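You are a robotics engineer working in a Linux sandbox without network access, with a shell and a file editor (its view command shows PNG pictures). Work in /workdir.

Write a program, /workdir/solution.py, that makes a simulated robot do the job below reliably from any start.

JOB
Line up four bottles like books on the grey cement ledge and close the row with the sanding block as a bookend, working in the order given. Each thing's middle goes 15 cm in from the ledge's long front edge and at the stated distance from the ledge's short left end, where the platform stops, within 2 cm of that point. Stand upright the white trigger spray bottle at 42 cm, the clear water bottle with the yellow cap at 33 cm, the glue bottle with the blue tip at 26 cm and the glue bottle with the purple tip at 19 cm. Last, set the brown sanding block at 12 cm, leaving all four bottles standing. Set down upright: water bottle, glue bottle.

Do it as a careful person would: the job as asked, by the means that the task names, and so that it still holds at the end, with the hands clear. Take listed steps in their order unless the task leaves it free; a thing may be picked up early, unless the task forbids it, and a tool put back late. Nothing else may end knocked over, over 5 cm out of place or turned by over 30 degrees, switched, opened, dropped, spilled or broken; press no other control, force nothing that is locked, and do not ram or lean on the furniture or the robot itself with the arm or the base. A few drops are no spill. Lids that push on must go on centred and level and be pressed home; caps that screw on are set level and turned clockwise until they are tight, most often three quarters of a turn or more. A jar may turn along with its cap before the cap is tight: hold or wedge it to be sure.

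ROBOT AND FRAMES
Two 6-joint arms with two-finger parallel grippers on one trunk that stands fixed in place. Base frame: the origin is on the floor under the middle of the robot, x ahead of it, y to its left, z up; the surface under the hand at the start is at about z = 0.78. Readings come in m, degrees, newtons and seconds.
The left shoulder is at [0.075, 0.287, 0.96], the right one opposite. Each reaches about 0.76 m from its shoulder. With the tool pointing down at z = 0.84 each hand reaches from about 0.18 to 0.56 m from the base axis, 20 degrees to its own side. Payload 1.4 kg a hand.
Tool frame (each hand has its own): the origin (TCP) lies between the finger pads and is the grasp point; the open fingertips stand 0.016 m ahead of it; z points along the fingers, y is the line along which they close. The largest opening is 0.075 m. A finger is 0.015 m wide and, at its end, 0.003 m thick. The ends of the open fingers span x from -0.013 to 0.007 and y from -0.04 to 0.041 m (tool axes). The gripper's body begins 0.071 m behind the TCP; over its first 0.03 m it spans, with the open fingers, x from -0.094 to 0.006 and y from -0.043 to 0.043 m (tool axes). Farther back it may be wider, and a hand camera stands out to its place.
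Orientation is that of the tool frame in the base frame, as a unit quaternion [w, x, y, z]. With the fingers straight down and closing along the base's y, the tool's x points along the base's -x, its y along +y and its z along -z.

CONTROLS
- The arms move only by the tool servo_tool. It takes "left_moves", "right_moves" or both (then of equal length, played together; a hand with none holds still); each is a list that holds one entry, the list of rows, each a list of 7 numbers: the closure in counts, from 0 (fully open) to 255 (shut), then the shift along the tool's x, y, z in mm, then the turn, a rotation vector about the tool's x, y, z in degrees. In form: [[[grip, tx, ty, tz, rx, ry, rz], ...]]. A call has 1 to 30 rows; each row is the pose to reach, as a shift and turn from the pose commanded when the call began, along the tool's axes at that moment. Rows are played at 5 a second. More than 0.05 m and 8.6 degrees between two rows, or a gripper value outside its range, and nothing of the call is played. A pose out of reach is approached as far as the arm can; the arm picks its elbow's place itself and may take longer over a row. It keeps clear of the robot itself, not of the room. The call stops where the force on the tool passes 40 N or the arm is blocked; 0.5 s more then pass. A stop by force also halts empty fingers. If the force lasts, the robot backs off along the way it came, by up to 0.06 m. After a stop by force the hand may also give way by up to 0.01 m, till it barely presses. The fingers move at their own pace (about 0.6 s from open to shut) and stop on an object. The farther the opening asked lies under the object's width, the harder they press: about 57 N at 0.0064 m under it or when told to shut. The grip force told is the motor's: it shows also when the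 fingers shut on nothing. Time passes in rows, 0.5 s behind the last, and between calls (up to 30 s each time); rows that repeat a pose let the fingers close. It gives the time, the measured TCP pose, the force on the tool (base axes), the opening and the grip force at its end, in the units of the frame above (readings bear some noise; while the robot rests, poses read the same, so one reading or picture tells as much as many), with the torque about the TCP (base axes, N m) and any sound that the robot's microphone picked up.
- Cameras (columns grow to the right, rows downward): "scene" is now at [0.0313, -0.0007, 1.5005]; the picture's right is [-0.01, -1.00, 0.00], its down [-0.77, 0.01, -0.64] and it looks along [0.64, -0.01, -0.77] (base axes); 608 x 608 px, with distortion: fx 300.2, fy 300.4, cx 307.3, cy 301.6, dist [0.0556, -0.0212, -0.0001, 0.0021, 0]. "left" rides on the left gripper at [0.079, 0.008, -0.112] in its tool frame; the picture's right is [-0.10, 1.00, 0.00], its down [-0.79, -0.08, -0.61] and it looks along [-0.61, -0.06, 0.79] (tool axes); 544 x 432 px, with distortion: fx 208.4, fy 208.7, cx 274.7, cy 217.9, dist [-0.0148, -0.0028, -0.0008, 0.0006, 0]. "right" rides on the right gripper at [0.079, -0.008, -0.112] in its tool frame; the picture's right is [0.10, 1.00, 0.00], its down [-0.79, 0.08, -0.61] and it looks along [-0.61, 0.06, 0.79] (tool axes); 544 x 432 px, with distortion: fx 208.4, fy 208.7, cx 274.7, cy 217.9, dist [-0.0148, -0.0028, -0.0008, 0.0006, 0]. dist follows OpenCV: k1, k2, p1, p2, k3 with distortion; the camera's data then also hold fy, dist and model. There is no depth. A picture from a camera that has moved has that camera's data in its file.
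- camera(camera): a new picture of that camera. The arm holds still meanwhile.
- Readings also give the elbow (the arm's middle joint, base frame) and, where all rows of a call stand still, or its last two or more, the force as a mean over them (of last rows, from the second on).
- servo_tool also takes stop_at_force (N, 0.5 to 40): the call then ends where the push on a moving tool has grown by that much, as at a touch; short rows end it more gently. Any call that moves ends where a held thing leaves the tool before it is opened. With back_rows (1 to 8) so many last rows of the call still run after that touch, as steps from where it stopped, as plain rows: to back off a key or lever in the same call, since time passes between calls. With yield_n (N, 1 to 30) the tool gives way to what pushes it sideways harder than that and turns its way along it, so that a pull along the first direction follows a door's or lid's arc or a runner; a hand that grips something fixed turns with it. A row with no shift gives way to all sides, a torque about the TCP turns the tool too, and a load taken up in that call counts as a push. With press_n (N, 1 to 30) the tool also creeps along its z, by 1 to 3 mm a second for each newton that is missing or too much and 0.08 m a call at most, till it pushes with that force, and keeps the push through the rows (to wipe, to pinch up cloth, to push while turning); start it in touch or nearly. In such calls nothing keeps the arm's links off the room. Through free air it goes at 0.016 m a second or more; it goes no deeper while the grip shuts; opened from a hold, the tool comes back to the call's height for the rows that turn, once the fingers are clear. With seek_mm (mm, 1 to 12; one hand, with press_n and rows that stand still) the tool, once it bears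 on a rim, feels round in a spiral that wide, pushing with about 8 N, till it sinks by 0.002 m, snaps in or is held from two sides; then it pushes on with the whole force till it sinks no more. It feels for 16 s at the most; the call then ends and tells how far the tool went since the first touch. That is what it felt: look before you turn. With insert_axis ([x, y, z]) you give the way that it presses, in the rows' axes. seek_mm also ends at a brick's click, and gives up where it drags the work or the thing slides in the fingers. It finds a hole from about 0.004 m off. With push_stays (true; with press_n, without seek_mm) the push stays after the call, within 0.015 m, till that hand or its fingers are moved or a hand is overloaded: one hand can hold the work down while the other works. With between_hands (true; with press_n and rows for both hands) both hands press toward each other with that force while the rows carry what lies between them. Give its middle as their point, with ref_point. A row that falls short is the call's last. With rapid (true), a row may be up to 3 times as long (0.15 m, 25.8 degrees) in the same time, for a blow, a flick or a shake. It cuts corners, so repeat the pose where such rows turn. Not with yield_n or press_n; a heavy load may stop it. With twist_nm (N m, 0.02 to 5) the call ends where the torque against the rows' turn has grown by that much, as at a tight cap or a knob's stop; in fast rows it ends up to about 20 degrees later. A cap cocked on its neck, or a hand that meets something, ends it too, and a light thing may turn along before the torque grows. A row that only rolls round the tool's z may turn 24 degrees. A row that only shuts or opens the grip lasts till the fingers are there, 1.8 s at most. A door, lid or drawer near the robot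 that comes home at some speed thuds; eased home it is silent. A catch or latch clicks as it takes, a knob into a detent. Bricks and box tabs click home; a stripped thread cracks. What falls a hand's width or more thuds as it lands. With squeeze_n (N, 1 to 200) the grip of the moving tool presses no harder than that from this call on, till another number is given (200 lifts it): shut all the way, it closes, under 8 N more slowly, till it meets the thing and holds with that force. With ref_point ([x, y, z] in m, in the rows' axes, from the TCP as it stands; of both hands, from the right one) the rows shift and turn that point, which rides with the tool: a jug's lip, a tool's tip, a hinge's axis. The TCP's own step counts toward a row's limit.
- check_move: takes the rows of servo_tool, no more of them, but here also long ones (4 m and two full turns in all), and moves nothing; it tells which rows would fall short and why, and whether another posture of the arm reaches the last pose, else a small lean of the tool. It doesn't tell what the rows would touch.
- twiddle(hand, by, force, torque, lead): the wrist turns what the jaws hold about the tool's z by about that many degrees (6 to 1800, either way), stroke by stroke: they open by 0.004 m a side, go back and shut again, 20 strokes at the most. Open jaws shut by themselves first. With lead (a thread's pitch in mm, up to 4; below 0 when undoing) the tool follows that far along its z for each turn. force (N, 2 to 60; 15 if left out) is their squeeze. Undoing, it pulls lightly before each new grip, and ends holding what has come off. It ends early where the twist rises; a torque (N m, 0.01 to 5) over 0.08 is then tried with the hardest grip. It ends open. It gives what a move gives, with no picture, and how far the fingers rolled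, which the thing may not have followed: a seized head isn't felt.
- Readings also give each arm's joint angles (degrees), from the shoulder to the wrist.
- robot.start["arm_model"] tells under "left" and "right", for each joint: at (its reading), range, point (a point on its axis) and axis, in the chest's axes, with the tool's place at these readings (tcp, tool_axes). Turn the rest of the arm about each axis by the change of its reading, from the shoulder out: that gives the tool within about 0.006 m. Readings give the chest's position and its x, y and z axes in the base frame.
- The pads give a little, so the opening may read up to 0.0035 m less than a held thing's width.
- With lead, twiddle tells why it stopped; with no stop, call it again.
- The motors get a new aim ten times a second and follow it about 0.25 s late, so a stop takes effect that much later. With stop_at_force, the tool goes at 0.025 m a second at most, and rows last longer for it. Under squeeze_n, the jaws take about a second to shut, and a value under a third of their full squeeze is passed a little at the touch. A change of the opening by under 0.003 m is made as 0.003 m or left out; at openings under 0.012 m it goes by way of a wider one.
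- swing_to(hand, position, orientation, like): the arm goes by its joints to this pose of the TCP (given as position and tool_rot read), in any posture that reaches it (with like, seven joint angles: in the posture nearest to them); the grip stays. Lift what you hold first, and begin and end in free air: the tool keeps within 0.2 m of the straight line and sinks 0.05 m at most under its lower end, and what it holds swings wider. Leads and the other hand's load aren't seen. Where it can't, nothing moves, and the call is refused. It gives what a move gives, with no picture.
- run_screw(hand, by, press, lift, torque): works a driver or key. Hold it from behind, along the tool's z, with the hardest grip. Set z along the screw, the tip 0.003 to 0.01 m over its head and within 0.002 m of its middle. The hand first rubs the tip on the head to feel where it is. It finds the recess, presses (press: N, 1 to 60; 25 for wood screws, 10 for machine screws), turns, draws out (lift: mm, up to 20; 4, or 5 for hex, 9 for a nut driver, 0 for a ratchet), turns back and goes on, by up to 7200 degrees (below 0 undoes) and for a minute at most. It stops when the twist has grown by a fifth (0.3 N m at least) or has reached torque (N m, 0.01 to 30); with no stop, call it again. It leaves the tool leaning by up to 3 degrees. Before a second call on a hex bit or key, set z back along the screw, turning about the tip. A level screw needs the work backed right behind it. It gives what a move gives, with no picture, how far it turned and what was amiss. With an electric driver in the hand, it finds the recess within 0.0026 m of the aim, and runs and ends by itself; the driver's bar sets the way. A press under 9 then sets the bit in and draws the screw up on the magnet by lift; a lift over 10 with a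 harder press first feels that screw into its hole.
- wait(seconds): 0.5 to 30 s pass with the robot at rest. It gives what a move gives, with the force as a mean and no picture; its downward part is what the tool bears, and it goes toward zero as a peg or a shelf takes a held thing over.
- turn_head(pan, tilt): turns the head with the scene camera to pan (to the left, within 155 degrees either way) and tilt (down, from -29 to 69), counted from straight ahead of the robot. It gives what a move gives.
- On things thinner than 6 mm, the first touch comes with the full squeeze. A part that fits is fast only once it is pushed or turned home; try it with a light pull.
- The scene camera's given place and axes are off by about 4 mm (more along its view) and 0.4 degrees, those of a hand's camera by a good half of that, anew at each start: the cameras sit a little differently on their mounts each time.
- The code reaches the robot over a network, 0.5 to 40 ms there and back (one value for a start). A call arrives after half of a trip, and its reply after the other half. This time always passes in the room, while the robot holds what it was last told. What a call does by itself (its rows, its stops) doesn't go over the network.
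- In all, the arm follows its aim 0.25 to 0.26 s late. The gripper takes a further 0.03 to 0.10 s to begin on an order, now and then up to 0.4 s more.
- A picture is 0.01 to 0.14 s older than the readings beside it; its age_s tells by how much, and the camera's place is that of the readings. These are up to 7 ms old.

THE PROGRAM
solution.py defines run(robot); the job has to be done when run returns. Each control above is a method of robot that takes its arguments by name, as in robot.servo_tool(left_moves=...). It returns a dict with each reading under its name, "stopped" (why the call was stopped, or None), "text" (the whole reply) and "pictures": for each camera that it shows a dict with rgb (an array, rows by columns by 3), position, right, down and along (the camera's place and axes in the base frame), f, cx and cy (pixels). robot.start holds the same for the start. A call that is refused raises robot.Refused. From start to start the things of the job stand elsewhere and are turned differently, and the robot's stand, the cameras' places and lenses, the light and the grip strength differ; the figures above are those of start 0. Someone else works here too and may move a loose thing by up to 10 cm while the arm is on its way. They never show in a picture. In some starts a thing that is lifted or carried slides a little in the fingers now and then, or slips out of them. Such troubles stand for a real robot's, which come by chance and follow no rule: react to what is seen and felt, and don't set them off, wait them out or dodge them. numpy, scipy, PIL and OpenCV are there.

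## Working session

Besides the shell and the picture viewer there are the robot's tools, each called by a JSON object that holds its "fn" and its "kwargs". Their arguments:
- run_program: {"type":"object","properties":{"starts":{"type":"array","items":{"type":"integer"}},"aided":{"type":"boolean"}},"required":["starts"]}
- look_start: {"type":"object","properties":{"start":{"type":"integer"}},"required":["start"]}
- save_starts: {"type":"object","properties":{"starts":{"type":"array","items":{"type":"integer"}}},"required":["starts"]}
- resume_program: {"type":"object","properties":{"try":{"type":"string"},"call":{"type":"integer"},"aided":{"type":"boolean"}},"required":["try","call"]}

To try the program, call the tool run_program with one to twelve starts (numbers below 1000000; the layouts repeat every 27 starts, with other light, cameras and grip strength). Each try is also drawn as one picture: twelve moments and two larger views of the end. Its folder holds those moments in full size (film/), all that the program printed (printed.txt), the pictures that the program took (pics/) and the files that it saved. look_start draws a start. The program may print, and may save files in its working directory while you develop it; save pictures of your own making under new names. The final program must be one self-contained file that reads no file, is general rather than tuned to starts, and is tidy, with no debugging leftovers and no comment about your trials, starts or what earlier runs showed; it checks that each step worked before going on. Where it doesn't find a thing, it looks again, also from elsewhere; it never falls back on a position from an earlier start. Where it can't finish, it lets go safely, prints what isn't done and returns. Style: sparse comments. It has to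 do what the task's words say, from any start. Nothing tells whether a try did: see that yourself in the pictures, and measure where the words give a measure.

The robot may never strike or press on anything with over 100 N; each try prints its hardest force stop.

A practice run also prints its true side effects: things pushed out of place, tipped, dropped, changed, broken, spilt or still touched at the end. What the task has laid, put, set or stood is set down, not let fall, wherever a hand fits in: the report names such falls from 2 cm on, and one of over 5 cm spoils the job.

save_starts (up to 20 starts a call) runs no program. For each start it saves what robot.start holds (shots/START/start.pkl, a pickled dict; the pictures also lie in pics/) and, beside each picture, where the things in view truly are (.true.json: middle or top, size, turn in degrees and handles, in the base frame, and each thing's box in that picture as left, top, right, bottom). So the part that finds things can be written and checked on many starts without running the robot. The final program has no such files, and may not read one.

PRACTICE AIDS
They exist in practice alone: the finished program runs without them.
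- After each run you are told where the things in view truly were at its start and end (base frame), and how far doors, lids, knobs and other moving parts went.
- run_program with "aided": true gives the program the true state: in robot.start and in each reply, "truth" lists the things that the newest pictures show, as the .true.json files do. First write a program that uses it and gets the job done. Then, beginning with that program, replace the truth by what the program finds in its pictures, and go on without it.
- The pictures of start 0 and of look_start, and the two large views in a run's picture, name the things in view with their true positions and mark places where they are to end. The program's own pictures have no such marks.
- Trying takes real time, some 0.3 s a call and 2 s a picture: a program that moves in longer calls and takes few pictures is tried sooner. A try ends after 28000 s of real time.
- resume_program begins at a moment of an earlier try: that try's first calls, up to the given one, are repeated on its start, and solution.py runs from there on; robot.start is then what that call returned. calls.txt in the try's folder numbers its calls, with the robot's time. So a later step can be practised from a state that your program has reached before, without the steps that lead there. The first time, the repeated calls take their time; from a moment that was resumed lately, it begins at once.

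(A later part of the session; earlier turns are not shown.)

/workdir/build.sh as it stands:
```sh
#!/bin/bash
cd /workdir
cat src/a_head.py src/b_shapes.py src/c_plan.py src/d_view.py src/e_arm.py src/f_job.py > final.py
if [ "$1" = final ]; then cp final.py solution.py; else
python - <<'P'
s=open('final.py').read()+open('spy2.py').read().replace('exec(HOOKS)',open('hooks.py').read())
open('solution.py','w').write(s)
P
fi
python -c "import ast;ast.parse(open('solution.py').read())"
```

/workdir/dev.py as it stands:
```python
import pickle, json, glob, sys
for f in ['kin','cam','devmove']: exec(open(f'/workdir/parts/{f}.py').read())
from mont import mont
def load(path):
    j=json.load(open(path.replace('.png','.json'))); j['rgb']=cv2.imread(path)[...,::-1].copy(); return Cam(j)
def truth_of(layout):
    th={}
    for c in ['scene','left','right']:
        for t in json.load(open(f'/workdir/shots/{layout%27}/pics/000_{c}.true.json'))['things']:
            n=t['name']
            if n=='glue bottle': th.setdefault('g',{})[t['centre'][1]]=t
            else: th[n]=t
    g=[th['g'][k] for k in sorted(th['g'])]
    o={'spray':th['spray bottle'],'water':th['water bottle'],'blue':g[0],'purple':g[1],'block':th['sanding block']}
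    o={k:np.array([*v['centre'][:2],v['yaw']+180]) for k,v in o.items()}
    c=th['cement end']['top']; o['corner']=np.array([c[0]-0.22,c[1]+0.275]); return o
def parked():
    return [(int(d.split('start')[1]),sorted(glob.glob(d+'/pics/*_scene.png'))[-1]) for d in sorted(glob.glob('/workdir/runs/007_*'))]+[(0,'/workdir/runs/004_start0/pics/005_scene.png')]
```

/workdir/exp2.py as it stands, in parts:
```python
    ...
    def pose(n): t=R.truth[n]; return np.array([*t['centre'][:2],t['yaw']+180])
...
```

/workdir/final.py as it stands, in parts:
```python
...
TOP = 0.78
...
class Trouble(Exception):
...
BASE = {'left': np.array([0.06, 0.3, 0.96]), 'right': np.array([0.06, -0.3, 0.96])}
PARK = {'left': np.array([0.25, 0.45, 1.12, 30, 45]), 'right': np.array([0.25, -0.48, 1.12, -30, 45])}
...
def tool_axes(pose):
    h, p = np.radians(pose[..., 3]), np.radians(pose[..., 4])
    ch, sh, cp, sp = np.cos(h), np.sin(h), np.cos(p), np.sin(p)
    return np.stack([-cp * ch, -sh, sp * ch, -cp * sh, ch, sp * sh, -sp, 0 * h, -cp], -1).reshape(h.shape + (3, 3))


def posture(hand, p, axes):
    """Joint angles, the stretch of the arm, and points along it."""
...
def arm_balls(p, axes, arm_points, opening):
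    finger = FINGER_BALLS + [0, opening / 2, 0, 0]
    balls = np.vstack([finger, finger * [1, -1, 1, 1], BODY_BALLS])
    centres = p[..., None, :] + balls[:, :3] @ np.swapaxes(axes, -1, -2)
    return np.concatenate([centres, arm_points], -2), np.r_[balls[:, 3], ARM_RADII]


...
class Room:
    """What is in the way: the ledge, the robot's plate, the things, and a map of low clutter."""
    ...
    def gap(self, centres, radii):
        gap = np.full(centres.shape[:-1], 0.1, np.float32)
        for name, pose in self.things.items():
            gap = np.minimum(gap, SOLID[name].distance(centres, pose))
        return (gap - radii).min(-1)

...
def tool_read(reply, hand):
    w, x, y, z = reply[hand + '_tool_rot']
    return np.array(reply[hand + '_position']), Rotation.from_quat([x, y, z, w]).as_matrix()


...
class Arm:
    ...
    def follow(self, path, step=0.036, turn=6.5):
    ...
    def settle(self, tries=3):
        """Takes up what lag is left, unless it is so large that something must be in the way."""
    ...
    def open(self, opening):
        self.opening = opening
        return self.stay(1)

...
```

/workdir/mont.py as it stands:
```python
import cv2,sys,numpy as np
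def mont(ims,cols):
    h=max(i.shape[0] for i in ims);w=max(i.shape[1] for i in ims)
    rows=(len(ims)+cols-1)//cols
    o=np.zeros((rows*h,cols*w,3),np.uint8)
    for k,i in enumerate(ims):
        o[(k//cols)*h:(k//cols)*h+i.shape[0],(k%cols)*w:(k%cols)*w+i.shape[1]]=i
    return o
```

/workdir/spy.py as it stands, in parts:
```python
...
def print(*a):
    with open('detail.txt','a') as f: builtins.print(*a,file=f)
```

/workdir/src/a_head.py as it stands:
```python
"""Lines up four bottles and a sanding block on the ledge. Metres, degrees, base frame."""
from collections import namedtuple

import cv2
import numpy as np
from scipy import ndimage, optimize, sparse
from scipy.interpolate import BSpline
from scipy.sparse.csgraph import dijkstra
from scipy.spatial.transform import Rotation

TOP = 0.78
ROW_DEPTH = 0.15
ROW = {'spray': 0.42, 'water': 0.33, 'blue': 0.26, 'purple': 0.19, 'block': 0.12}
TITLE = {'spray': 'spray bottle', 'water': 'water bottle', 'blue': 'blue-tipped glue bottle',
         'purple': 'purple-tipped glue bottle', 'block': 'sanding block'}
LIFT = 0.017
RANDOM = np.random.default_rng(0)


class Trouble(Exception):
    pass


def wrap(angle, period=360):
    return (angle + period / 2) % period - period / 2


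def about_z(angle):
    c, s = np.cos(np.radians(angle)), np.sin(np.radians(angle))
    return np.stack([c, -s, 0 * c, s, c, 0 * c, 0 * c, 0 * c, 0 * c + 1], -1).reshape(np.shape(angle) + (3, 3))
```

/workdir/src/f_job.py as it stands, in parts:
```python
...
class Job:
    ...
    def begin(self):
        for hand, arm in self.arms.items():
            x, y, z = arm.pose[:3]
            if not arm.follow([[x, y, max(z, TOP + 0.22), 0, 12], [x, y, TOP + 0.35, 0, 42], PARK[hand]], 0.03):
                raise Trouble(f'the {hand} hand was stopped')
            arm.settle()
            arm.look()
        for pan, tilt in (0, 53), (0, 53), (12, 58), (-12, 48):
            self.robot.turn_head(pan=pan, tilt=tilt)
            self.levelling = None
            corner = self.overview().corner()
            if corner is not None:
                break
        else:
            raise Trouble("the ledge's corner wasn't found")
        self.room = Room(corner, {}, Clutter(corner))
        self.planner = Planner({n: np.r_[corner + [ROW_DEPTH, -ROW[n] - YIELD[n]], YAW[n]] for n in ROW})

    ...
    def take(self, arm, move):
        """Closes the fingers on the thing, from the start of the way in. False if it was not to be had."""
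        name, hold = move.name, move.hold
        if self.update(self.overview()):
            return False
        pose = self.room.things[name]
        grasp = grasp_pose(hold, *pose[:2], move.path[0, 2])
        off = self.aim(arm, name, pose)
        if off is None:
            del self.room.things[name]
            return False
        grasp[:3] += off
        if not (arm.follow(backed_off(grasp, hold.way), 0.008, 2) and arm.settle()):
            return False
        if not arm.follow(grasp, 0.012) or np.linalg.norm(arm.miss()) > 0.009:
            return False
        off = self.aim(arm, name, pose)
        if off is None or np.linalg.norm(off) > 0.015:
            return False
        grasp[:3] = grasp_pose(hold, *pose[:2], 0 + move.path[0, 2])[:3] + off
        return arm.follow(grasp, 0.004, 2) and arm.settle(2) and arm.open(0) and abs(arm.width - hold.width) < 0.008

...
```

View /workdir/runs/012_start1/film.png

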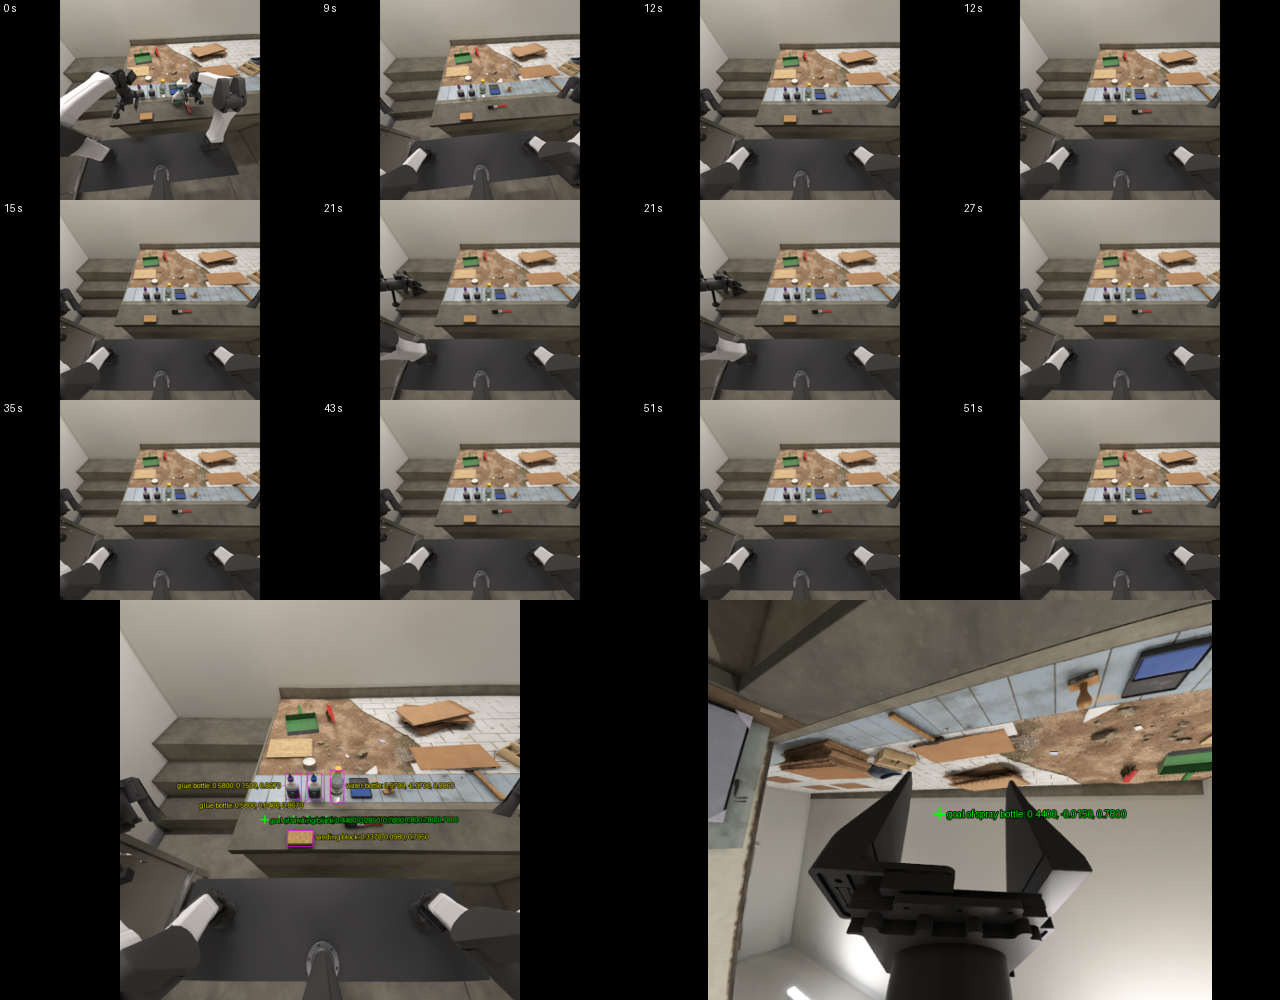

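```bash
cd /workdir; cat > t16.py <<'E'
from dev import truth_of
from vis import *
np.set_printoptions(precision=3,suppress=True,linewidth=200)
for L in range(27):
    st=pickle.load(open(f'shots/{L}/start.pkl','rb')); t=truth_of(L); c=t.pop('corner'); room=Room(c,t)
    out=[]
    for h in BASE:
        p,A=tool_read(st,h); pose=np.r_[p,np.degrees([np.arctan2(-A[0,1],A[1,1]),np.arctan2(-A[2,0],-A[2,2])])]
        x,y,z=p
        W=np.array([pose,[x,y,max(z,TOP+.22),0,12],[x,y,TOP+.35,0,42],PARK[h]])
        P=np.vstack([np.linspace(a,b,15) for a,b in zip(W,W[1:])]); ax=tool_axes(P)
        g=room.gap(*arm_balls(P[:,:3],ax,posture(h,P[:,:3],ax)[2],.075)).reshape(3,15).min(1)
        out.append(f'{h[0]} {pose} gap {g}')
    print(L,*out,t['spray'][:2])
E
python t16.py; python - <<'E'
import pickle,numpy as np
log=pickle.load(open('/workdir/runs/012_start1/log.pkl','rb'))
print(np.array(log[2][2]['right_moves'][0]).round(0).tolist())
print(log[2][3]['text'][:900])
E
```

```text
0 l [ 0.253  0.106  1.026 -0.114  0.344] gap [0.058 0.058 0.058] r [ 0.274 -0.445  1.024 -0.114 -0.229] gap [0.058 0.058 0.058] [ 0.371 -0.202]
1 l [0.289 0.17  1.026 0.23  0.115] gap [0.058 0.058 0.058] r [ 0.398 -0.3    0.886  0.457  0.342] gap [-0.007  0.014  0.058] [ 0.466 -0.203]
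2 l [ 0.287  0.172  1.026 -0.114  0.229] gap [0.058 0.058 0.058] r [ 0.274 -0.446  1.024 -0.342 -0.227] gap [0.058 0.058 0.058] [ 0.498 -0.166]
3 l [ 0.262  0.08   1.027 -0.23   0.459] gap [0.058 0.058 0.058] r [ 0.257 -0.472  1.025 -0.342 -0.227] gap [0.058 0.058 0.058] [ 0.433 -0.307]
4 l [ 0.257  0.096  1.027 -0.229  0.458] gap [0.058 0.058 0.058] r [ 0.271 -0.456  1.024  0.001 -0.115] gap [0.058 0.058 0.058] [ 0.447 -0.252]
5 l [ 0.249  0.115  1.026 -0.     0.458] gap [0.058 0.058 0.058] r [ 0.399 -0.299  0.885  0.457  0.342] gap [0.058 0.058 0.058] [ 0.551 -0.138]
6 l [ 0.248  0.118  1.026 -0.114  0.458] gap [0.058 0.058 0.058] r [ 0.306 -0.301  0.884  0.343  0.228] gap [0.024 0.058 0.058] [ 0.445 -0.206]
7 l [ 0.252  0.099  1.026 -0.344 -0.802] gap [0.058 0.058 0.058] r [ 0.272 -0.45   1.025 -0.458  0.003] gap [0.058 0.058 0.058] [ 0.5   -0.173]
8 l [ 0.252  0.105  1.026  0.001 -0.229] gap [0.058 0.058 0.058] r [ 0.275 -0.445  1.023 -0.344  0.002] gap [0.058 0.058 0.058] [ 0.526 -0.161]
9 l [ 0.295  0.153  1.027 -0.23   0.116] gap [0.058 0.058 0.058] r [ 0.269 -0.452  1.023 -0.229 -0.113] gap [0.058 0.058 0.058] [ 0.468 -0.192]
10 l [ 0.295  0.154  1.026 -0.114 -0.114] gap [0.058 0.058 0.058] r [ 0.276 -0.443  1.024 -0.229  0.001] gap [0.058 0.058 0.058] [ 0.522 -0.139]
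11 l [ 0.3    0.147  1.026 -0.343  0.228] gap [0.058 0.058 0.058] r [ 0.274 -0.445  1.024 -0.116  0.23 ] gap [0.058 0.058 0.058] [ 0.401 -0.197]
12 l [ 0.291  0.163  1.026 -0.002  0.344] gap [0.058 0.058 0.058] r [ 0.399 -0.301  0.884  0.343  0.458] gap [0.053 0.054 0.058] [ 0.379 -0.143]
13 l [ 0.256  0.099  1.026 -0.229  0.458] gap [0.058 0.058 0.058] r [ 0.257 -0.467  1.023 -0.114 -0.114] gap [0.058 0.058 0.058] [ 0.531 -0.277]
14 l [0.29  0.168 1.026 0.001 0.458] gap [0.058 0.058 0.058] r [ 0.398 -0.301  0.885  0.228  0.228] gap [0.041 0.046 0.058] [ 0.447 -0.157]
15 l [ 0.246  0.116  1.026 -0.228 -0.228] gap [0.058 0.058 0.058] r [ 0.497 -0.299  0.882  0.573 -0.116] gap [0.017 0.051 0.058] [ 0.392 -0.22 ]
16 l [ 0.294  0.159  1.026 -0.228  0.228] gap [0.058 0.058 0.058] r [ 0.278 -0.443  1.022 -0.115  0.115] gap [0.058 0.058 0.058] [ 0.406 -0.136]
17 l [ 0.289  0.168  1.025 -0.004 -0.573] gap [0.058 0.058 0.058] r [ 0.271 -0.45   1.024 -0.115  0.001] gap [0.058 0.058 0.058] [ 0.486 -0.26 ]
18 l [ 0.284  0.174  1.026 -0.115  0.115] gap [0.058 0.058 0.058] r [ 0.275 -0.446  1.025 -0.23   0.116] gap [0.058 0.058 0.058] [ 0.412 -0.202]
19 l [ 0.251  0.109  1.026 -0.228  0.228] gap [0.058 0.058 0.058] r [ 0.27  -0.451  1.025 -0.343 -0.112] gap [0.058 0.058 0.058] [ 0.502 -0.191]
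20 l [0.284 0.176 1.026 0.    0.229] gap [0.058 0.058 0.058] r [ 0.271 -0.45   1.026 -0.002  0.229] gap [0.058 0.058 0.058] [ 0.566 -0.218]
21 l [ 0.251  0.113  1.026 -0.117  0.688] gap [0.058 0.058 0.058] r [ 0.277 -0.443  1.024 -0.114 -0.114] gap [0.058 0.058 0.058] [ 0.447 -0.148]
22 l [ 0.292  0.16   1.026 -0.115  0.   ] gap [0.058 0.058 0.058] r [ 0.398 -0.303  0.885 -0.001  0.344] gap [0.036 0.04  0.058] [ 0.431 -0.161]
23 l [ 0.27   0.194  1.026 -0.343 -0.113] gap [0.058 0.058 0.058] r [ 0.399 -0.299  0.884  0.457  0.457] gap [0.058 0.058 0.058] [ 0.474 -0.091]
24 l [ 0.286  0.174  1.026 -0.114  0.344] gap [0.058 0.058 0.058] r [ 0.27  -0.451  1.024 -0.114 -0.114] gap [0.058 0.058 0.058] [ 0.433 -0.261]
25 l [ 0.246  0.114  1.026 -0.114 -0.229] gap [0.058 0.058 0.058] r [ 0.259 -0.464  1.024 -0.229 -0.113] gap [0.058 0.058 0.058] [ 0.456 -0.191]
26 l [ 0.28   0.181  1.026 -0.002  0.344] gap [0.058 0.058 0.058] r [ 0.397 -0.299  0.884  0.458 -0.002] gap [0.038 0.045 0.058] [ 0.451 -0.158]
[[0.0, -1.0, -0.0, -13.0, 0.0, -2.0, -0.0], [0.0, -1.0, -0.0, -33.0, 0.0, -4.0, -1.0], [0.0, -1.0, -0.0, -62.0, 0.0, -7.0, -1.0], [0.0, -1.0, -1.0, -90.0, 0.0, -10.0, -1.0], [0.0, -0.0, -1.0, -119.0, 0.0, -13.0, -1.0], [0.0, -0.0, -1.0, -144.0, 0.0, -19.0, -1.0], [0.0, -0.0, -1.0, -170.0, 1.0, -25.0, -1.0], [0.0, -1.0, -1.0, -200.0, 1.0, -32.0, -1.0], [0.0, -1.0, -1.0, -228.0, 1.0, -38.0, -1.0], [0.0, 3.0, -7.0, -250.0, 1.0, -43.0, -0.0], [0.0, 22.0, -29.0, -245.0, 2.0, -43.0, 3.0], [0.0, 40.0, -50.0, -243.0, 4.0, -43.0, 7.0], [0.0, 59.0, -72.0, -241.0, 5.0, -43.0, 10.0], [0.0, 78.0, -94.0, -239.0, 7.0, -43.0, 14.0], [0.0, 96.0, -116.0, -238.0, 8.0, -43.0, 17.0], [0.0, 115.0, -137.0, -237.0, 10.0, -43.0, 21.0], [0.0, 133.0, -159.0, -235.0, 11.0, -43.0, 24.0], [0.0, 145.0, -174.0,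 -235.0, 12.0, -43.0, 26.0], [0.0, 150.0, -182.0, -234.0, 13.0, -43.0, 28.0]]
time_s: 8.9
left_position: [0.252, 0.4443, 1.1135]
left_tool_rot: [0.358, -0.265, 0.893, 0.063]
left_force: [-0.4, -2.2, -0.4]
left_moment: [-0.05, 0.05, 0.07]
left_grip_width: 0.075
left_finger_force: 0.0
left_joint angles: [-43.7, -27.9, 0.0, 101.3, 65.3, 78.5, -6.2]
left_elbow: [-0.0149, 0.2282, 1.193]
right_position: [0.2472, -0.4827, 1.1201]
right_tool_rot: [0.37, 0.227, 0.894, -0.111]
right_force: [1.3, 3.1, -3.1]
right_moment: [-0.07, 0.0, -0.1]
right_grip_width: 0.075
right_finger_force: 0.2
right_joint angles: [-50.3, -25.7, 0.0, 100.1, 61.8, 76.3, -16.3]
right_elbow: [-0.0002, -0.2268, 1.1981]
right joints allow a turn about the tool's z of: [140.0, -100.0]
the right upper arm leant on something, up to 9 N
chest position: [0.0001, 0.0001, 0.9599]
chest axes: [[1.0, 0.0, 0.0], [0.0, 1.0, 0.0], [0.0, 0.0, 1.0]]
head pan, tilt: [-5.0, 55.1]
heard: thud, thud
```

View /workdir/runs/012_start1/pics/000_scene.png

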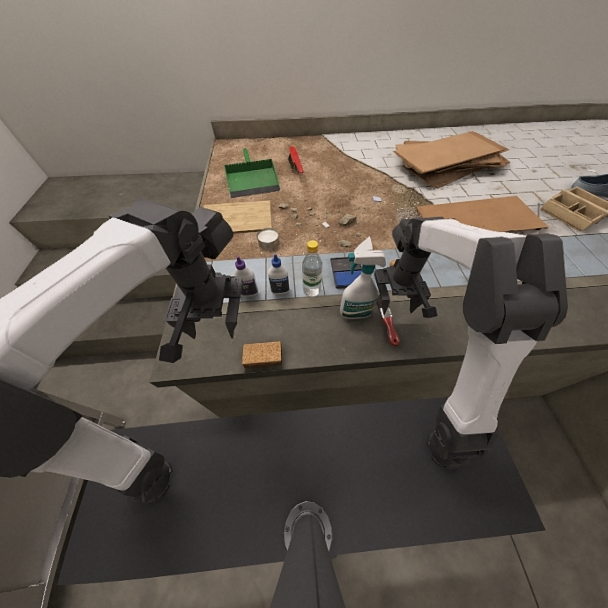

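```bash
cd /workdir; python - <<'E'
s=open('src/f_job.py').read()
s=s.replace("""            x, y, z = arm.pose[:3]
            if not arm.follow([[x, y, max(z, TOP + 0.22), 0, 12], [x, y, TOP + 0.35, 0, 42], PARK[hand]], 0.03):
                raise Trouble(f'the {hand} hand was stopped')
            arm.settle()
""","""            x, y, z = arm.pose[:3] + [0, 0.06 * np.sign(BASE[hand][1]), 0.01]
            way = [[x, y, z, 0, 0], [x, y, max(z, TOP + 0.22), 0, 12], [x, y, TOP + 0.35, 0, 42], PARK[hand]]
            if not (arm.open(0.02) and arm.follow(way, 0.03)):
                raise Trouble(f'the {hand} hand was stopped')
            arm.open(0.075)
            arm.settle()
""")
s=s.replace("0 + move.path[0, 2]","move.path[0, 2]")
open('src/f_job.py','w').write(s)
E
./build.sh
```

```text
(no output)
```

{"fn": "run_program", "kwargs": {"starts": [1,2,3,4,5,6,7,8], "aided": true}}

```text
start 1: the program ran to its end; ended at 2 s after 2 calls; force stops 0; side effects: none; picture: runs/013_start1/film.png
truly, at the start (base frame, m): spray bottle middle [0.466, -0.203, 0.915], turned -90.0 degrees; cement end top [0.51, 0.13, 0.78], turned -90.0 degrees; water bottle middle [0.57, -0.07, 0.886], turned -90.0 degrees; glue bottle middle [0.58, 0.04, 0.867], turned -90.0 degrees; glue bottle middle [0.58, 0.15, 0.867], turned -90.0 degrees; sanding block middle [0.337, 0.098, 0.795], turned -90.0 degrees; paint brush middle [0.43, -0.3, 0.788], turned 0.0 degrees; spray bottle trigger middle [0.466, -0.167, 1.005], turned to -0.0 degrees (shut 0.0, open 20.0); rubber stamp middle [0.61, -0.36, 0.819], turned -75.0 degrees; ink pad middle [0.64, -0.21, 0.788], turned -90.0 degrees; lid middle [0.57, -0.07, 0.99], turned -90.0 degrees; tile shard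 middle [0.791, -0.297, 0.775], turned -90.0 degrees; mortar lump middle [0.797, -0.226, 0.783], turned -90.0 degrees
truly, at the end (base frame, m): spray bottle middle [0.466, -0.203, 0.915], turned -90.0 degrees; cement end top [0.51, 0.13, 0.78], turned -90.0 degrees; water bottle middle [0.57, -0.07, 0.886], turned -90.0 degrees; glue bottle middle [0.58, 0.04, 0.867], turned -90.0 degrees; glue bottle middle [0.58, 0.15, 0.867], turned -90.0 degrees; sanding block middle [0.337, 0.098, 0.795], turned -90.0 degrees; paint brush middle [0.43, -0.3, 0.788], turned 0.0 degrees; spray bottle trigger middle [0.466, -0.167, 1.005], turned to -0.0 degrees (shut 0.0, open 20.0); rubber stamp middle [0.61, -0.36, 0.819], turned -75.0 degrees; ink pad middle [0.64, -0.21, 0.788], turned -90.0 degrees; lid middle [0.57, -0.07, 0.99], turned -90.0 degrees; tile shard middle [0.791, -0.297, 0.775], turned -90.0 degrees; mortar lump middle [0.797, -0.226, 0.783], turned -90.0 degrees
truly, parts that move: spray bottle trigger turns from 0 (shut) to 20 (open) degrees: -0 at the start, -0 to -0 on the way, -0 at the end
Stopped: the left hand was stopped
Not done: spray bottle, water bottle, blue-tipped glue bottle, purple-tipped glue bottle, sanding block
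calls 2 time 2 cpu 0

start 2: the program ran to its end; ended at 3 s after 2 calls; force stops 0; side effects: none; picture: runs/013_start2/film.png
truly, at the start (base frame, m): spray bottle middle [0.498, -0.166, 0.915], turned -90.0 degrees; cement end top [0.56, 0.08, 0.78], turned -90.0 degrees; water bottle middle [0.598, -0.137, 0.886], turned 95.0 degrees; glue bottle middle [0.63, -0.01, 0.867], turned -90.0 degrees; glue bottle middle [0.63, 0.1, 0.867], turned -90.0 degrees; sanding block middle [0.413, 0.184, 0.795], turned -90.0 degrees; paint brush middle [0.48, -0.35, 0.788], turned 0.0 degrees; spray bottle trigger middle [0.498, -0.13, 1.005], turned to -0.0 degrees (shut 0.0, open 20.0); lid middle [0.598, -0.137, 0.99], turned 94.0 degrees; rubber stamp middle [0.66, -0.41, 0.819], turned -75.0 degrees
truly, at the end (base frame, m): spray bottle middle [0.498, -0.166, 0.915], turned -90.0 degrees; cement end top [0.56, 0.08, 0.78], turned -90.0 degrees; water bottle middle [0.598, -0.137, 0.886], turned 95.0 degrees; glue bottle middle [0.63, -0.01, 0.867], turned -90.0 degrees; glue bottle middle [0.63, 0.1, 0.867], turned -90.0 degrees; sanding block middle [0.413, 0.184, 0.795], turned -90.0 degrees; paint brush middle [0.48, -0.35, 0.788], turned 0.0 degrees; spray bottle trigger middle [0.498, -0.13, 1.005], turned to -0.0 degrees (shut 0.0, open 20.0); rubber stamp middle [0.66, -0.41, 0.819], turned -75.0 degrees
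truly, parts that move: spray bottle trigger turns from 0 (shut) to 20 (open) degrees: -0 at the start, -0 to -0 on the way, -0 at the end
Stopped: the left hand was stopped
Not done: spray bottle, water bottle, blue-tipped glue bottle, purple-tipped glue bottle, sanding block
calls 2 time 3 cpu 0

start 3: the program ran to its end; ended at 9 s after 6 calls; force stops 0; side effects: none; picture: runs/013_start3/film.png
truly, at the start (base frame, m): spray bottle middle [0.433, -0.307, 0.915], turned -90.0 degrees; cement end top [0.56, 0.03, 0.78], turned -90.0 degrees; water bottle middle [0.691, -0.183, 0.886], turned 91.0 degrees; glue bottle middle [0.63, -0.06, 0.867], turned -90.0 degrees; glue bottle middle [0.63, 0.05, 0.867], turned -90.0 degrees; sanding block middle [0.395, 0.09, 0.795], turned -90.0 degrees; spray bottle trigger middle [0.433, -0.27, 1.005], turned to -0.0 degrees (shut 0.0, open 20.0); paint brush middle [0.48, -0.4, 0.788], turned 0.0 degrees
truly, at the end (base frame, m): spray bottle middle [0.433, -0.307, 0.915], turned -90.0 degrees; cement end top [0.56, 0.03, 0.78], turned -90.0 degrees; water bottle middle [0.691, -0.183, 0.886], turned 91.0 degrees; glue bottle middle [0.63, -0.06, 0.867], turned -90.0 degrees; glue bottle middle [0.63, 0.05, 0.867], turned -90.0 degrees; sanding block middle [0.395, 0.09, 0.795], turned -90.0 degrees; spray bottle trigger middle [0.433, -0.27, 1.005], turned to -0.0 degrees (shut 0.0, open 20.0); paint brush middle [0.48, -0.4, 0.788], turned 0.0 degrees
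truly, parts that move: spray bottle trigger turns from 0 (shut) to 20 (open) degrees: -0 at the start, -0 to -0 on the way, -0 at the end
Stopped: the right hand was stopped
Not done: spray bottle, water bottle, blue-tipped glue bottle, purple-tipped glue bottle, sanding block
calls 6 time 9 cpu 0

start 4: the program ran to its end; ended at 508 s after 275 calls; force stops 0; side effects: none; picture: runs/013_start4/film.png
truly, at the start (base frame, m): spray bottle middle [0.447, -0.252, 0.915], turned -90.0 degrees; cement end top [0.51, 0.08, 0.78], turned -90.0 degrees; water bottle middle [0.622, -0.125, 0.886], turned -86.0 degrees; glue bottle middle [0.58, -0.01, 0.867], turned -90.0 degrees; glue bottle middle [0.58, 0.1, 0.867], turned -90.0 degrees; sanding block middle [0.322, 0.059, 0.795], turned -90.0 degrees; spray bottle trigger middle [0.447, -0.215, 1.005], turned to -0.0 degrees (shut 0.0, open 20.0); paint brush middle [0.43, -0.35, 0.788], turned 0.0 degrees; rubber stamp middle [0.61, -0.41, 0.819], turned -75.0 degrees; lid middle [0.622, -0.125, 0.99], turned -86.0 degrees
truly, at the end (base frame, m): spray bottle middle [0.447, -0.252, 0.915], turned -90.0 degrees; cement end top [0.51, 0.08, 0.78], turned -90.0 degrees; water bottle middle [0.622, -0.125, 0.886], turned -86.0 degrees; glue bottle middle [0.53, 0.174, 0.867], turned -135.0 degrees; glue bottle middle [0.58, 0.1, 0.867], turned -90.0 degrees; sanding block middle [0.322, 0.059, 0.795], turned -90.0 degrees; spray bottle trigger middle [0.447, -0.215, 1.005], turned to -0.0 degrees (shut 0.0, open 20.0); paint brush middle [0.43, -0.35, 0.788], turned 0.0 degrees
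truly, parts that move: spray bottle trigger turns from 0 (shut) to 20 (open) degrees: -0 at the start, -0 to -0 on the way, -0 at the end
Stopped: too many tries
Not done: spray bottle, water bottle, blue-tipped glue bottle, purple-tipped glue bottle, sanding block
calls 275 time 508 cpu 179

start 5: the program ran to its end; ended at 553 s after 319 calls; force stops 0; side effects: none; picture: runs/013_start5/film.png
truly, at the start (base frame, m): spray bottle middle [0.551, -0.138, 0.915], turned -90.0 degrees; cement end top [0.61, 0.08, 0.78], turned -90.0 degrees; water bottle middle [0.686, -0.093, 0.886], turned -180.0 degrees; glue bottle middle [0.68, -0.01, 0.867], turned -90.0 degrees; glue bottle middle [0.68, 0.1, 0.867], turned -90.0 degrees; sanding block middle [0.453, 0.207, 0.795], turned -90.0 degrees; paint brush middle [0.53, -0.35, 0.788], turned 0.0 degrees; spray bottle trigger middle [0.551, -0.102, 1.005], turned to -0.0 degrees (shut 0.0, open 20.0); rubber stamp middle [0.71, -0.41, 0.819], turned -75.0 degrees; ink pad middle [0.74, -0.26, 0.788], turned -90.0 degrees; lid middle [0.686, -0.093, 0.99], turned -180.0 degrees
truly, at the end (base frame, m): spray bottle middle [0.55, -0.132, 0.915], turned -109.0 degrees; cement end top [0.61, 0.08, 0.78], turned -90.0 degrees; water bottle middle [0.686, -0.093, 0.886], turned -180.0 degrees; glue bottle middle [0.576, 0.147, 0.867], turned -120.0 degrees; glue bottle middle [0.68, 0.1, 0.867], turned -90.0 degrees; sanding block middle [0.453, 0.207, 0.795], turned -90.0 degrees; paint brush middle [0.53, -0.35, 0.788], turned 0.0 degrees
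truly, parts that move: spray bottle trigger turns from 0 (shut) to 20 (open) degrees: -0 at the start, -0 to -0 on the way, -0 at the end
Stopped: too many tries
Not done: spray bottle, water bottle, blue-tipped glue bottle, purple-tipped glue bottle, sanding block
calls 319 time 553 cpu 135

start 6: the program ran to its end; ended at 3 s after 2 calls; force stops 0; side effects: none; picture: runs/013_start6/film.png
truly, at the start (base frame, m): spray bottle middle [0.445, -0.206, 0.915], turned -90.0 degrees; cement end top [0.61, 0.13, 0.78], turned -90.0 degrees; water bottle middle [0.719, -0.067, 0.886], turned -1.0 degrees; glue bottle middle [0.68, 0.04, 0.867], turned -90.0 degrees; glue bottle middle [0.68, 0.15, 0.867], turned -90.0 degrees; sanding block middle [0.418, 0.055, 0.795], turned -90.0 degrees; spray bottle trigger middle [0.445, -0.17, 1.005], turned to -0.0 degrees (shut 0.0, open 20.0); paint brush middle [0.53, -0.3, 0.788], turned 0.0 degrees; rubber stamp middle [0.71, -0.36, 0.819], turned -75.0 degrees; ink pad middle [0.74, -0.21, 0.788], turned -90.0 degrees
truly, at the end (base frame, m): spray bottle middle [0.445, -0.206, 0.915], turned -90.0 degrees; cement end top [0.61, 0.13, 0.78], turned -90.0 degrees; water bottle middle [0.719, -0.067, 0.886], turned -1.0 degrees; glue bottle middle [0.68, 0.04, 0.867], turned -90.0 degrees; glue bottle middle [0.68, 0.15, 0.867], turned -90.0 degrees; sanding block middle [0.418, 0.055, 0.795], turned -90.0 degrees; spray bottle trigger middle [0.445, -0.17, 1.005], turned to -0.0 degrees (shut 0.0, open 20.0); paint brush middle [0.53, -0.3, 0.788], turned 0.0 degrees; rubber stamp middle [0.71, -0.36, 0.819], turned -75.0 degrees; ink pad middle [0.74, -0.21, 0.788], turned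 -90.0 degrees
truly, parts that move: spray bottle trigger turns from 0 (shut) to 20 (open) degrees: -0 at the start, -0 to -0 on the way, -0 at the end
Stopped: the left hand was stopped
Not done: spray bottle, water bottle, blue-tipped glue bottle, purple-tipped glue bottle, sanding block
calls 2 time 3 cpu 0

start 7: the program ran to its end; ended at 2 s after 2 calls; force stops 0; side effects: none; picture: runs/013_start7/film.png
truly, at the start (base frame, m): spray bottle middle [0.5, -0.173, 0.915], turned -90.0 degrees; cement end top [0.56, 0.08, 0.78], turned -90.0 degrees; water bottle middle [0.62, -0.12, 0.886], turned -90.0 degrees; glue bottle middle [0.63, -0.01, 0.867], turned -90.0 degrees; glue bottle middle [0.63, 0.1, 0.867], turned -90.0 degrees; sanding block middle [0.4, 0.066, 0.795], turned -90.0 degrees; paint brush middle [0.48, -0.35, 0.788], turned 0.0 degrees; spray bottle trigger middle [0.5, -0.136, 1.005], turned to -0.0 degrees (shut 0.0, open 20.0); lid middle [0.62, -0.12, 0.99], turned -90.0 degrees; rubber stamp middle [0.66, -0.41, 0.819], turned -75.0 degrees
truly, at the end (base frame, m): spray bottle middle [0.5, -0.173, 0.915], turned -90.0 degrees; cement end top [0.56, 0.08, 0.78], turned -90.0 degrees; water bottle middle [0.62, -0.12, 0.886], turned -90.0 degrees; glue bottle middle [0.63, -0.01, 0.867], turned -90.0 degrees; glue bottle middle [0.63, 0.1, 0.867], turned -90.0 degrees; sanding block middle [0.4, 0.066, 0.795], turned -90.0 degrees; paint brush middle [0.48, -0.35, 0.788], turned 0.0 degrees; spray bottle trigger middle [0.5, -0.136, 1.005], turned to -0.0 degrees (shut 0.0, open 20.0); lid middle [0.62, -0.12, 0.99], turned -90.0 degrees; rubber stamp middle [0.66, -0.41, 0.819], turned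 -75.0 degrees
truly, parts that move: spray bottle trigger turns from 0 (shut) to 20 (open) degrees: -0 at the start, -0 to -0 on the way, -0 at the end
Stopped: the left hand was stopped
Not done: spray bottle, water bottle, blue-tipped glue bottle, purple-tipped glue bottle, sanding block
calls 2 time 2 cpu 0

start 8: the program ran to its end; ended at 10 s after 7 calls; force stops 0; side effects: none; picture: runs/013_start8/film.png
truly, at the start (base frame, m): spray bottle middle [0.526, -0.161, 0.915], turned -90.0 degrees; cement end top [0.56, 0.08, 0.78], turned -90.0 degrees; water bottle middle [0.62, -0.12, 0.886], turned -90.0 degrees; glue bottle middle [0.63, -0.01, 0.867], turned -90.0 degrees; glue bottle middle [0.63, 0.1, 0.867], turned -90.0 degrees; sanding block middle [0.405, 0.182, 0.795], turned -90.0 degrees; paint brush middle [0.48, -0.35, 0.788], turned 0.0 degrees; spray bottle trigger middle [0.526, -0.124, 1.005], turned to -0.0 degrees (shut 0.0, open 20.0); lid middle [0.62, -0.12, 0.99], turned -90.0 degrees; rubber stamp middle [0.66, -0.41, 0.819], turned -75.0 degrees
truly, at the end (base frame, m): spray bottle middle [0.526, -0.161, 0.915], turned -90.0 degrees; cement end top [0.56, 0.08, 0.78], turned -90.0 degrees; water bottle middle [0.62, -0.12, 0.886], turned -90.0 degrees; glue bottle middle [0.63, -0.01, 0.867], turned -90.0 degrees; glue bottle middle [0.63, 0.1, 0.867], turned -90.0 degrees; sanding block middle [0.405, 0.182, 0.795], turned -90.0 degrees; paint brush middle [0.48, -0.35, 0.788], turned 0.0 degrees; spray bottle trigger middle [0.526, -0.124, 1.005], turned to -0.0 degrees (shut 0.0, open 20.0); rubber stamp middle [0.66, -0.41, 0.819], turned -75.0 degrees
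truly, parts that move: spray bottle trigger turns from 0 (shut) to 20 (open) degrees: -0 at the start, -0 to -0 on the way, -0 at the end
Stopped: the right hand was stopped
Not done: spray bottle, water bottle, blue-tipped glue bottle, purple-tipped glue bottle, sanding block
calls 7 time 10 cpu 0
```

```bash
cd /workdir; python - <<'E'
import pickle,numpy as np
for s in (1,3):
    log=pickle.load(open(f'/workdir/runs/013_start{s}/log.pkl','rb'))
    for l in log[-2:]:
        print(list(l[2]),np.array(list(l[2].values())[0][0]).round(0).tolist()[:7])
        print({k:v for k,v in l[3].items() if k!='text' and 'chest' not in k and 'moment' not in k and ('left' if s==1 else 'right') in k or 'reach' in k})
E
cut -c1-210 runs/013_start4/detail.txt | head -24;  cut -c1-210 runs/013_start5/detail.txt | head -32
```

```text
['left_moves'] [[187.0, 0.0, 1.0, -1.0, 2.0, -0.0, 0.0]]
{'left_position': [0.2885, 0.169, 1.0257], 'left_tool_rot': [0.0, -0.003, 1.0, -0.012], 'left_force': [2.9, -2.1, 1.7], 'left_grip_width': 0.0195, 'left_finger_force': 0.1, 'left_joint angles': [24.9, 6.8, 0.0, 86.9, 85.7, 88.7, 25.2], 'left_elbow': [0.1071, 0.2782, 1.222], "left joints allow a turn about the tool's z of": [150.0, -90.0]}
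['left_moves'] [[187.0, 2.0, 10.0, -2.0, -0.0, 1.0, -1.0], [187.0, 2.0, 29.0, -6.0, -0.0, 2.0, -2.0], [187.0, -1.0, 57.0, -15.0, 0.0, 3.0, -4.0], [187.0, -0.0, 57.0, -11.0, 0.0, -3.0, -4.0], [187.0, -0.0, 57.0, -12.0, 0.0, -10.0, -3.0], [187.0, -2.0, 56.0, -34.0, 0.0, -17.0, -3.0], [187.0, -2.0, 56.0, -54.0, 1.0, -23.0, -3.0]]
{'left_position': [0.2891, 0.1986, 1.0298], 'left_tool_rot': [-0.012, -0.019, 1.0, -0.013], 'left_force': [1.7, -1.6, 1.3], 'left_grip_width': 0.0195, 'left_finger_force': 0.0, 'left_joint angles': [19.0, 5.7, 0.0, 87.5, 87.6, 88.1, 21.1], 'left_elbow': [0.104, 0.2851, 1.223], 'left hand out of reach, approached as far as the arm can': 'row 3 (row 3: joint 4 at its end (1 is at the shoulder); short by 0.03 m and 2.0 degrees)', "left joints allow a turn about the tool's z of": [140.0, -90.0]}
['right_moves'] [[187.0, -0.0, -1.0, 1.0, -2.0, 0.0, -0.0]]
{'right_position': [0.2561, -0.472, 1.0241], 'right_tool_rot': [-0.002, 0.004, 1.0, 0.01], 'right_force': [-2.7, 2.6, -3.2], 'right_grip_width': 0.0201, 'right_finger_force': 0.1, 'right_joint angles': [-36.1, 6.7, 0.0, 87.5, 86.7, 89.2, -35.8], 'right_elbow': [0.101, -0.3299, 1.222], "right joints allow a turn about the tool's z of": [160.0, -80.0]}
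['right_moves'] [[187.0, 0.0, -9.0, -2.0, 0.0, 0.0, -0.0], [187.0, 0.0, -28.0, -5.0, 0.0, 1.0, -0.0], [187.0, 0.0, -56.0, -10.0, -0.0, 2.0, -1.0], [187.0, 0.0, -58.0, -12.0, 0.0, -4.0, -1.0], [187.0, 0.0, -58.0, -12.0, 0.0, -10.0, -1.0], [187.0, -1.0, -59.0, -31.0, 1.0, -17.0, -1.0], [187.0, -0.0, -57.0, -49.0, 0.0, -23.0, -1.0]]
{'right_position': [0.2568, -0.4899, 1.0244], 'right_tool_rot': [-0.005, 0.001, 1.0, 0.011], 'right_force': [-2.7, 2.6, -2.5], 'right_grip_width': 0.0201, 'right_finger_force': 0.1, 'right_joint angles': [-38.5, 9.4, 0.0, 84.4, 87.4, 89.5, -38.5], 'right_elbow': [0.1091, -0.3391, 1.2198], 'right hand out of reach, approached as far as the arm can': 'row 2 (row 2: joint 4 at its end (1 is at the shoulder); short by 0.011 m and 1.0 degrees)', "right joints allow a turn about the tool's z of": [170.0, -80.0]}
corner [290, 366] [0, 11]
survey t15 {'spray': [3, -1, 0], 'water': [5, 2, -4], 'blue': [3, 3, 0], 'purple': [3, 4, 5], 'block': [-1, 4, -2]} err {}
CARRY call 12 t15 blue left 65 turn 60 [583, -7] -30 -> [530, 177] -75 cost 1.6
  aim [-1, -1, 0] miss [5, 7, -3] errs [0.1, 0.9, -0.3, 0.9, 0.5, -1.1] [2, 2]
  aim [0, 1, 0] miss [-1, -1, 3] errs [0.1, 0.9, -0.3, 1.0, 0.4, -1.2] [2, 1]
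  take True width 0.0283 miss [0, 0, 1] true [580, -10] foot 0 yaw 90 tilt 0
  bear True 2.8 miss [1, -1, 1] true [581, -10] foot 15 yaw 90 tilt 0
  bring True width 0.0283 miss [1, -1, 1] true [530, 174] foot 0 yaw 45 tilt 0 believed [0, 3, 0]
  left at true [530, 174] foot 0 yaw 45 tilt 0
survey t70 {'spray': [2, -1, -1], 'water': [5, 2, -4], 'blue': [2, 5, 0], 'purple': [3, 5, 5], 'block': [-2, 3, -1]} err {}
CARRY call 36 t70 spray right 82 turn -105 [449, -253] -16 -> [440, -57] 75 cost 1.7
  take False width 0.0459 miss [0, 0, -1] true [447, -252] foot 0 yaw 90 tilt 0
  left at true [447, -252] foot 0 yaw 90 tilt 0
survey t85 {'water': [5, 2, -4], 'blue': [3, 5, 0], 'purple': [3, 5, 5], 'block': [-2, 3, -1], 'spray': [2, -2, 0]} err {}
CARRY call 44 t85 spray right 82 turn -105 [449, -253] -16 -> [440, -57] 75 cost 1.7
  take False width 0.0459 miss [0, 1, 1] true [447, -252] foot 0 yaw 90 tilt 0
  left at true [447, -252] foot 0 yaw 90 tilt 0
survey t99 {'water': [5, 2, -4], 'blue': [3, 5, 0], 'purple': [3, 5, 5], 'block': [-1, 4, -1], 'spray': [2, -1, -1]} err {}
CARRY call 51 t99 spray right 82 turn -105 [449, -253] -16 -> [440, -57] 75 cost 1.7
  take False width 0.0459 miss [-1, 0, -2] true [447, -252] foot 0 yaw 90 tilt 0
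  left at true [447, -252] foot 0 yaw 90 tilt 0
survey t115 {'water': [5, 2, -4], 'blue': [3, 5, 0], 'purple': [3, 5, 5], 'block': [-1, 3, -1], 'spray': [2, -2, -1]} err {}
CARRY call 59 t115 spray right 82 turn -105 [449, -253] -16 -> [440, -57] 75 cost 1.7
  take False width 0.0459 miss [-1, 0, -1] true [447, -252] foot 0 yaw 90 tilt 0
corner [399, 364] [9, 9]
survey t15 {'spray': [9, -2, -1], 'water': [11, 1, 0], 'blue': [10, 2, 0], 'purple': [12, 3, 5], 'block': [7, 3, 0]} err {}
CARRY call 11 t15 blue left 78 turn 60 [690, -8] -30 -> [579, 145] -60 cost 2.9
  aim [-3, -3, 0] miss [7, 9, -1] errs [0.2, 2.0, -0.9, 2.4, 0.4, -1.0] [4, 3]
  aim [-1, -1, 0] miss [1, 2, 8] errs [0.4, 2.0, -0.9, 2.6, 0.2, -1.1] [4, 4]
  take True width 0.0264 miss [0, 0, 0] true [680, -10] foot 0 yaw 90 tilt 0
  bear True 2.4 miss [0, 0, -1] true [678, -11] foot 12 yaw 90 tilt 1
  bring True width 0.0264 miss [1, 1, 2] true [576, 147] foot 0 yaw 60 tilt 0 believed [3, -2, 0]
  left at true [576, 147] foot 0 yaw 60 tilt 0
survey t64 {'spray': [9, -2, -1], 'water': [12, 1, 0], 'blue': [10, 2, 0], 'purple': [12, 3, 5], 'block': [7, 3, 0]} err {}
CARRY call 35 t64 spray right 82 turn -105 [560, -140] -16 -> [549, -59] 75 cost 1.5
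  aim [-1, 1, 2] miss [1, -4, -4] errs [0.4, 2.1, -0.8, 2.4, -0.7, 1.9] [2, -1]
   !! spray moved [13, 0, 1] tilt 6 in /carry/take call 41 t 76.2
  aim None miss [-1, 0, 0] errs [0.5, 2.1, -0.8, 2.2, -0.8, 1.7] [2, -1]
  take False width 0.046 miss [-1, 0, 0] true [564, -138] foot -1 yaw 89 tilt 6
   !! spray moved [-13, 0, -1] tilt 0 in /carry call 44 t 78.9
  left at true [551, -138] foot 0 yaw 88 tilt 0
survey t83 {'spray': [9, -2, 0], 'water': [12, 1, 0], 'blue': [10, 2, 0], 'purple': [12, 3, 5], 'block': [7, 3, 0]} err {}
CARRY call 46 t83 spray right 82 turn -105 [560, -140] -17 -> [549, -59] 75 cost 1.5
  aim [-1, 0, 1] miss [0, 0, 0] errs [0.4, 2.2, -0.7, 1.8, -0.9, 1.7] [3, -1]
   !! spray moved [14, 0, 1] tilt 6 in /carry/take call 53 t 95.3
  aim None miss [1, -1, 2] errs [0.2, 2.3, -0.9, 2.0, -0.9, 2.0] [3, -1]
  take False width 0.046 miss [1, -1, 2] true [565, -138] foot -1 yaw 87 tilt 6
   !! spray moved [-15, 0, -1] tilt 0 in /carry call 56 t 98.0
  left at true [551, -138] foot 0 yaw 87 tilt 0
survey t102 {'spray': [9, -1, 0], 'water': [12, 1, 0], 'blue': [10, 3, 0], 'purple': [12, 3, 5], 'block': [7, 3, 0]} err {}
CARRY call 58 t102 spray right 82 turn -105 [560, -140] -17 -> [549, -59] 75 cost 1.5
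  aim [0, 0, 1] miss [2, 1, 0] errs [0.2, 2.4, -0.8, 1.8, -0.9, 2.0] [3, -1]
   !! spray moved [14, 0, 1] tilt 6 in /carry/take call 64 t 111.5
  aim None miss [1, 1, 3] errs [0.3, 2.4, -0.7, 1.5, -1.0, 1.9] [4, -1]
  take False width 0.046 miss [1, 1, 3] true [565, -138] foot -1 yaw 86 tilt 6
   !! spray moved [-14, 1, -1] tilt 0 in /carry call 67 t 114.2
```

```bash
cd /workdir; ls runs/013_start5/pics | grep png | head -30 | tr '\n' ' '; sed -n 35,46p runs/013_start5/calls.txt | tr '\n' ';'; ls runs/013_start4/pics | grep png | head -22 | tr '\n' ' '; sed -n 36,44p runs/013_start4/calls.txt| tr '\n' ';'
```

```text
000_left.png 000_right.png 000_scene.png 005_left.png 010_right.png 012_scene.png 013_scene.png 019_scene.png 020_left.png 024_left.png 044_scene.png 048_scene.png 049_right.png 052_right.png 057_scene.png 062_scene.png 063_right.png 066_right.png 071_scene.png 075_scene.png 076_right.png 079_right.png 084_scene.png 089_scene.png 090_right.png 093_right.png 098_scene.png 101_scene.png 102_right.png 105_right.png 35 64.1 s camera;36 68.6 s servo_tool;37 72.5 s servo_tool;38 72.5 s camera;39 72.9 s camera;40 74.3 s servo_tool;41 76.2 s servo_tool;42 76.2 s camera;43 77.2 s servo_tool;44 78.9 s servo_tool;45 82.7 s servo_tool;46 82.8 s camera;000_left.png 000_right.png 000_scene.png 006_left.png 011_right.png 013_scene.png 014_scene.png 020_scene.png 021_left.png 025_left.png 045_scene.png 050_scene.png 055_scene.png 059_scene.png 064_scene.png 069_scene.png 074_scene.png 081_scene.png 086_scene.png 092_scene.png 097_scene.png 104_scene.png 36 69.9 s camera;37 73.4 s servo_tool;38 76.5 s servo_tool;39 77.4 s servo_tool;40 77.4 s camera;41 80.8 s servo_tool;42 81.9 s servo_tool;43 85.2 s servo_tool;44 85.2 s camera;
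```

```bash
cd /workdir; python - <<'E'
import cv2
from mont import mont
a=[cv2.imread(f'runs/013_start5/pics/{n}.png') for n in ('049_right','052_right')]
b=[cv2.resize(cv2.imread(f'runs/{n}.png')[200:416,290:562],None,fx=2,fy=2,interpolation=cv2.INTER_CUBIC) for n in ('013_start5/pics/048_scene','013_start4/pics/050_scene')]
cv2.imwrite('v/a.png',mont([cv2.rotate(i,cv2.ROTATE_180) for i in a]+b,2))
E
```

```text
(no output)
```

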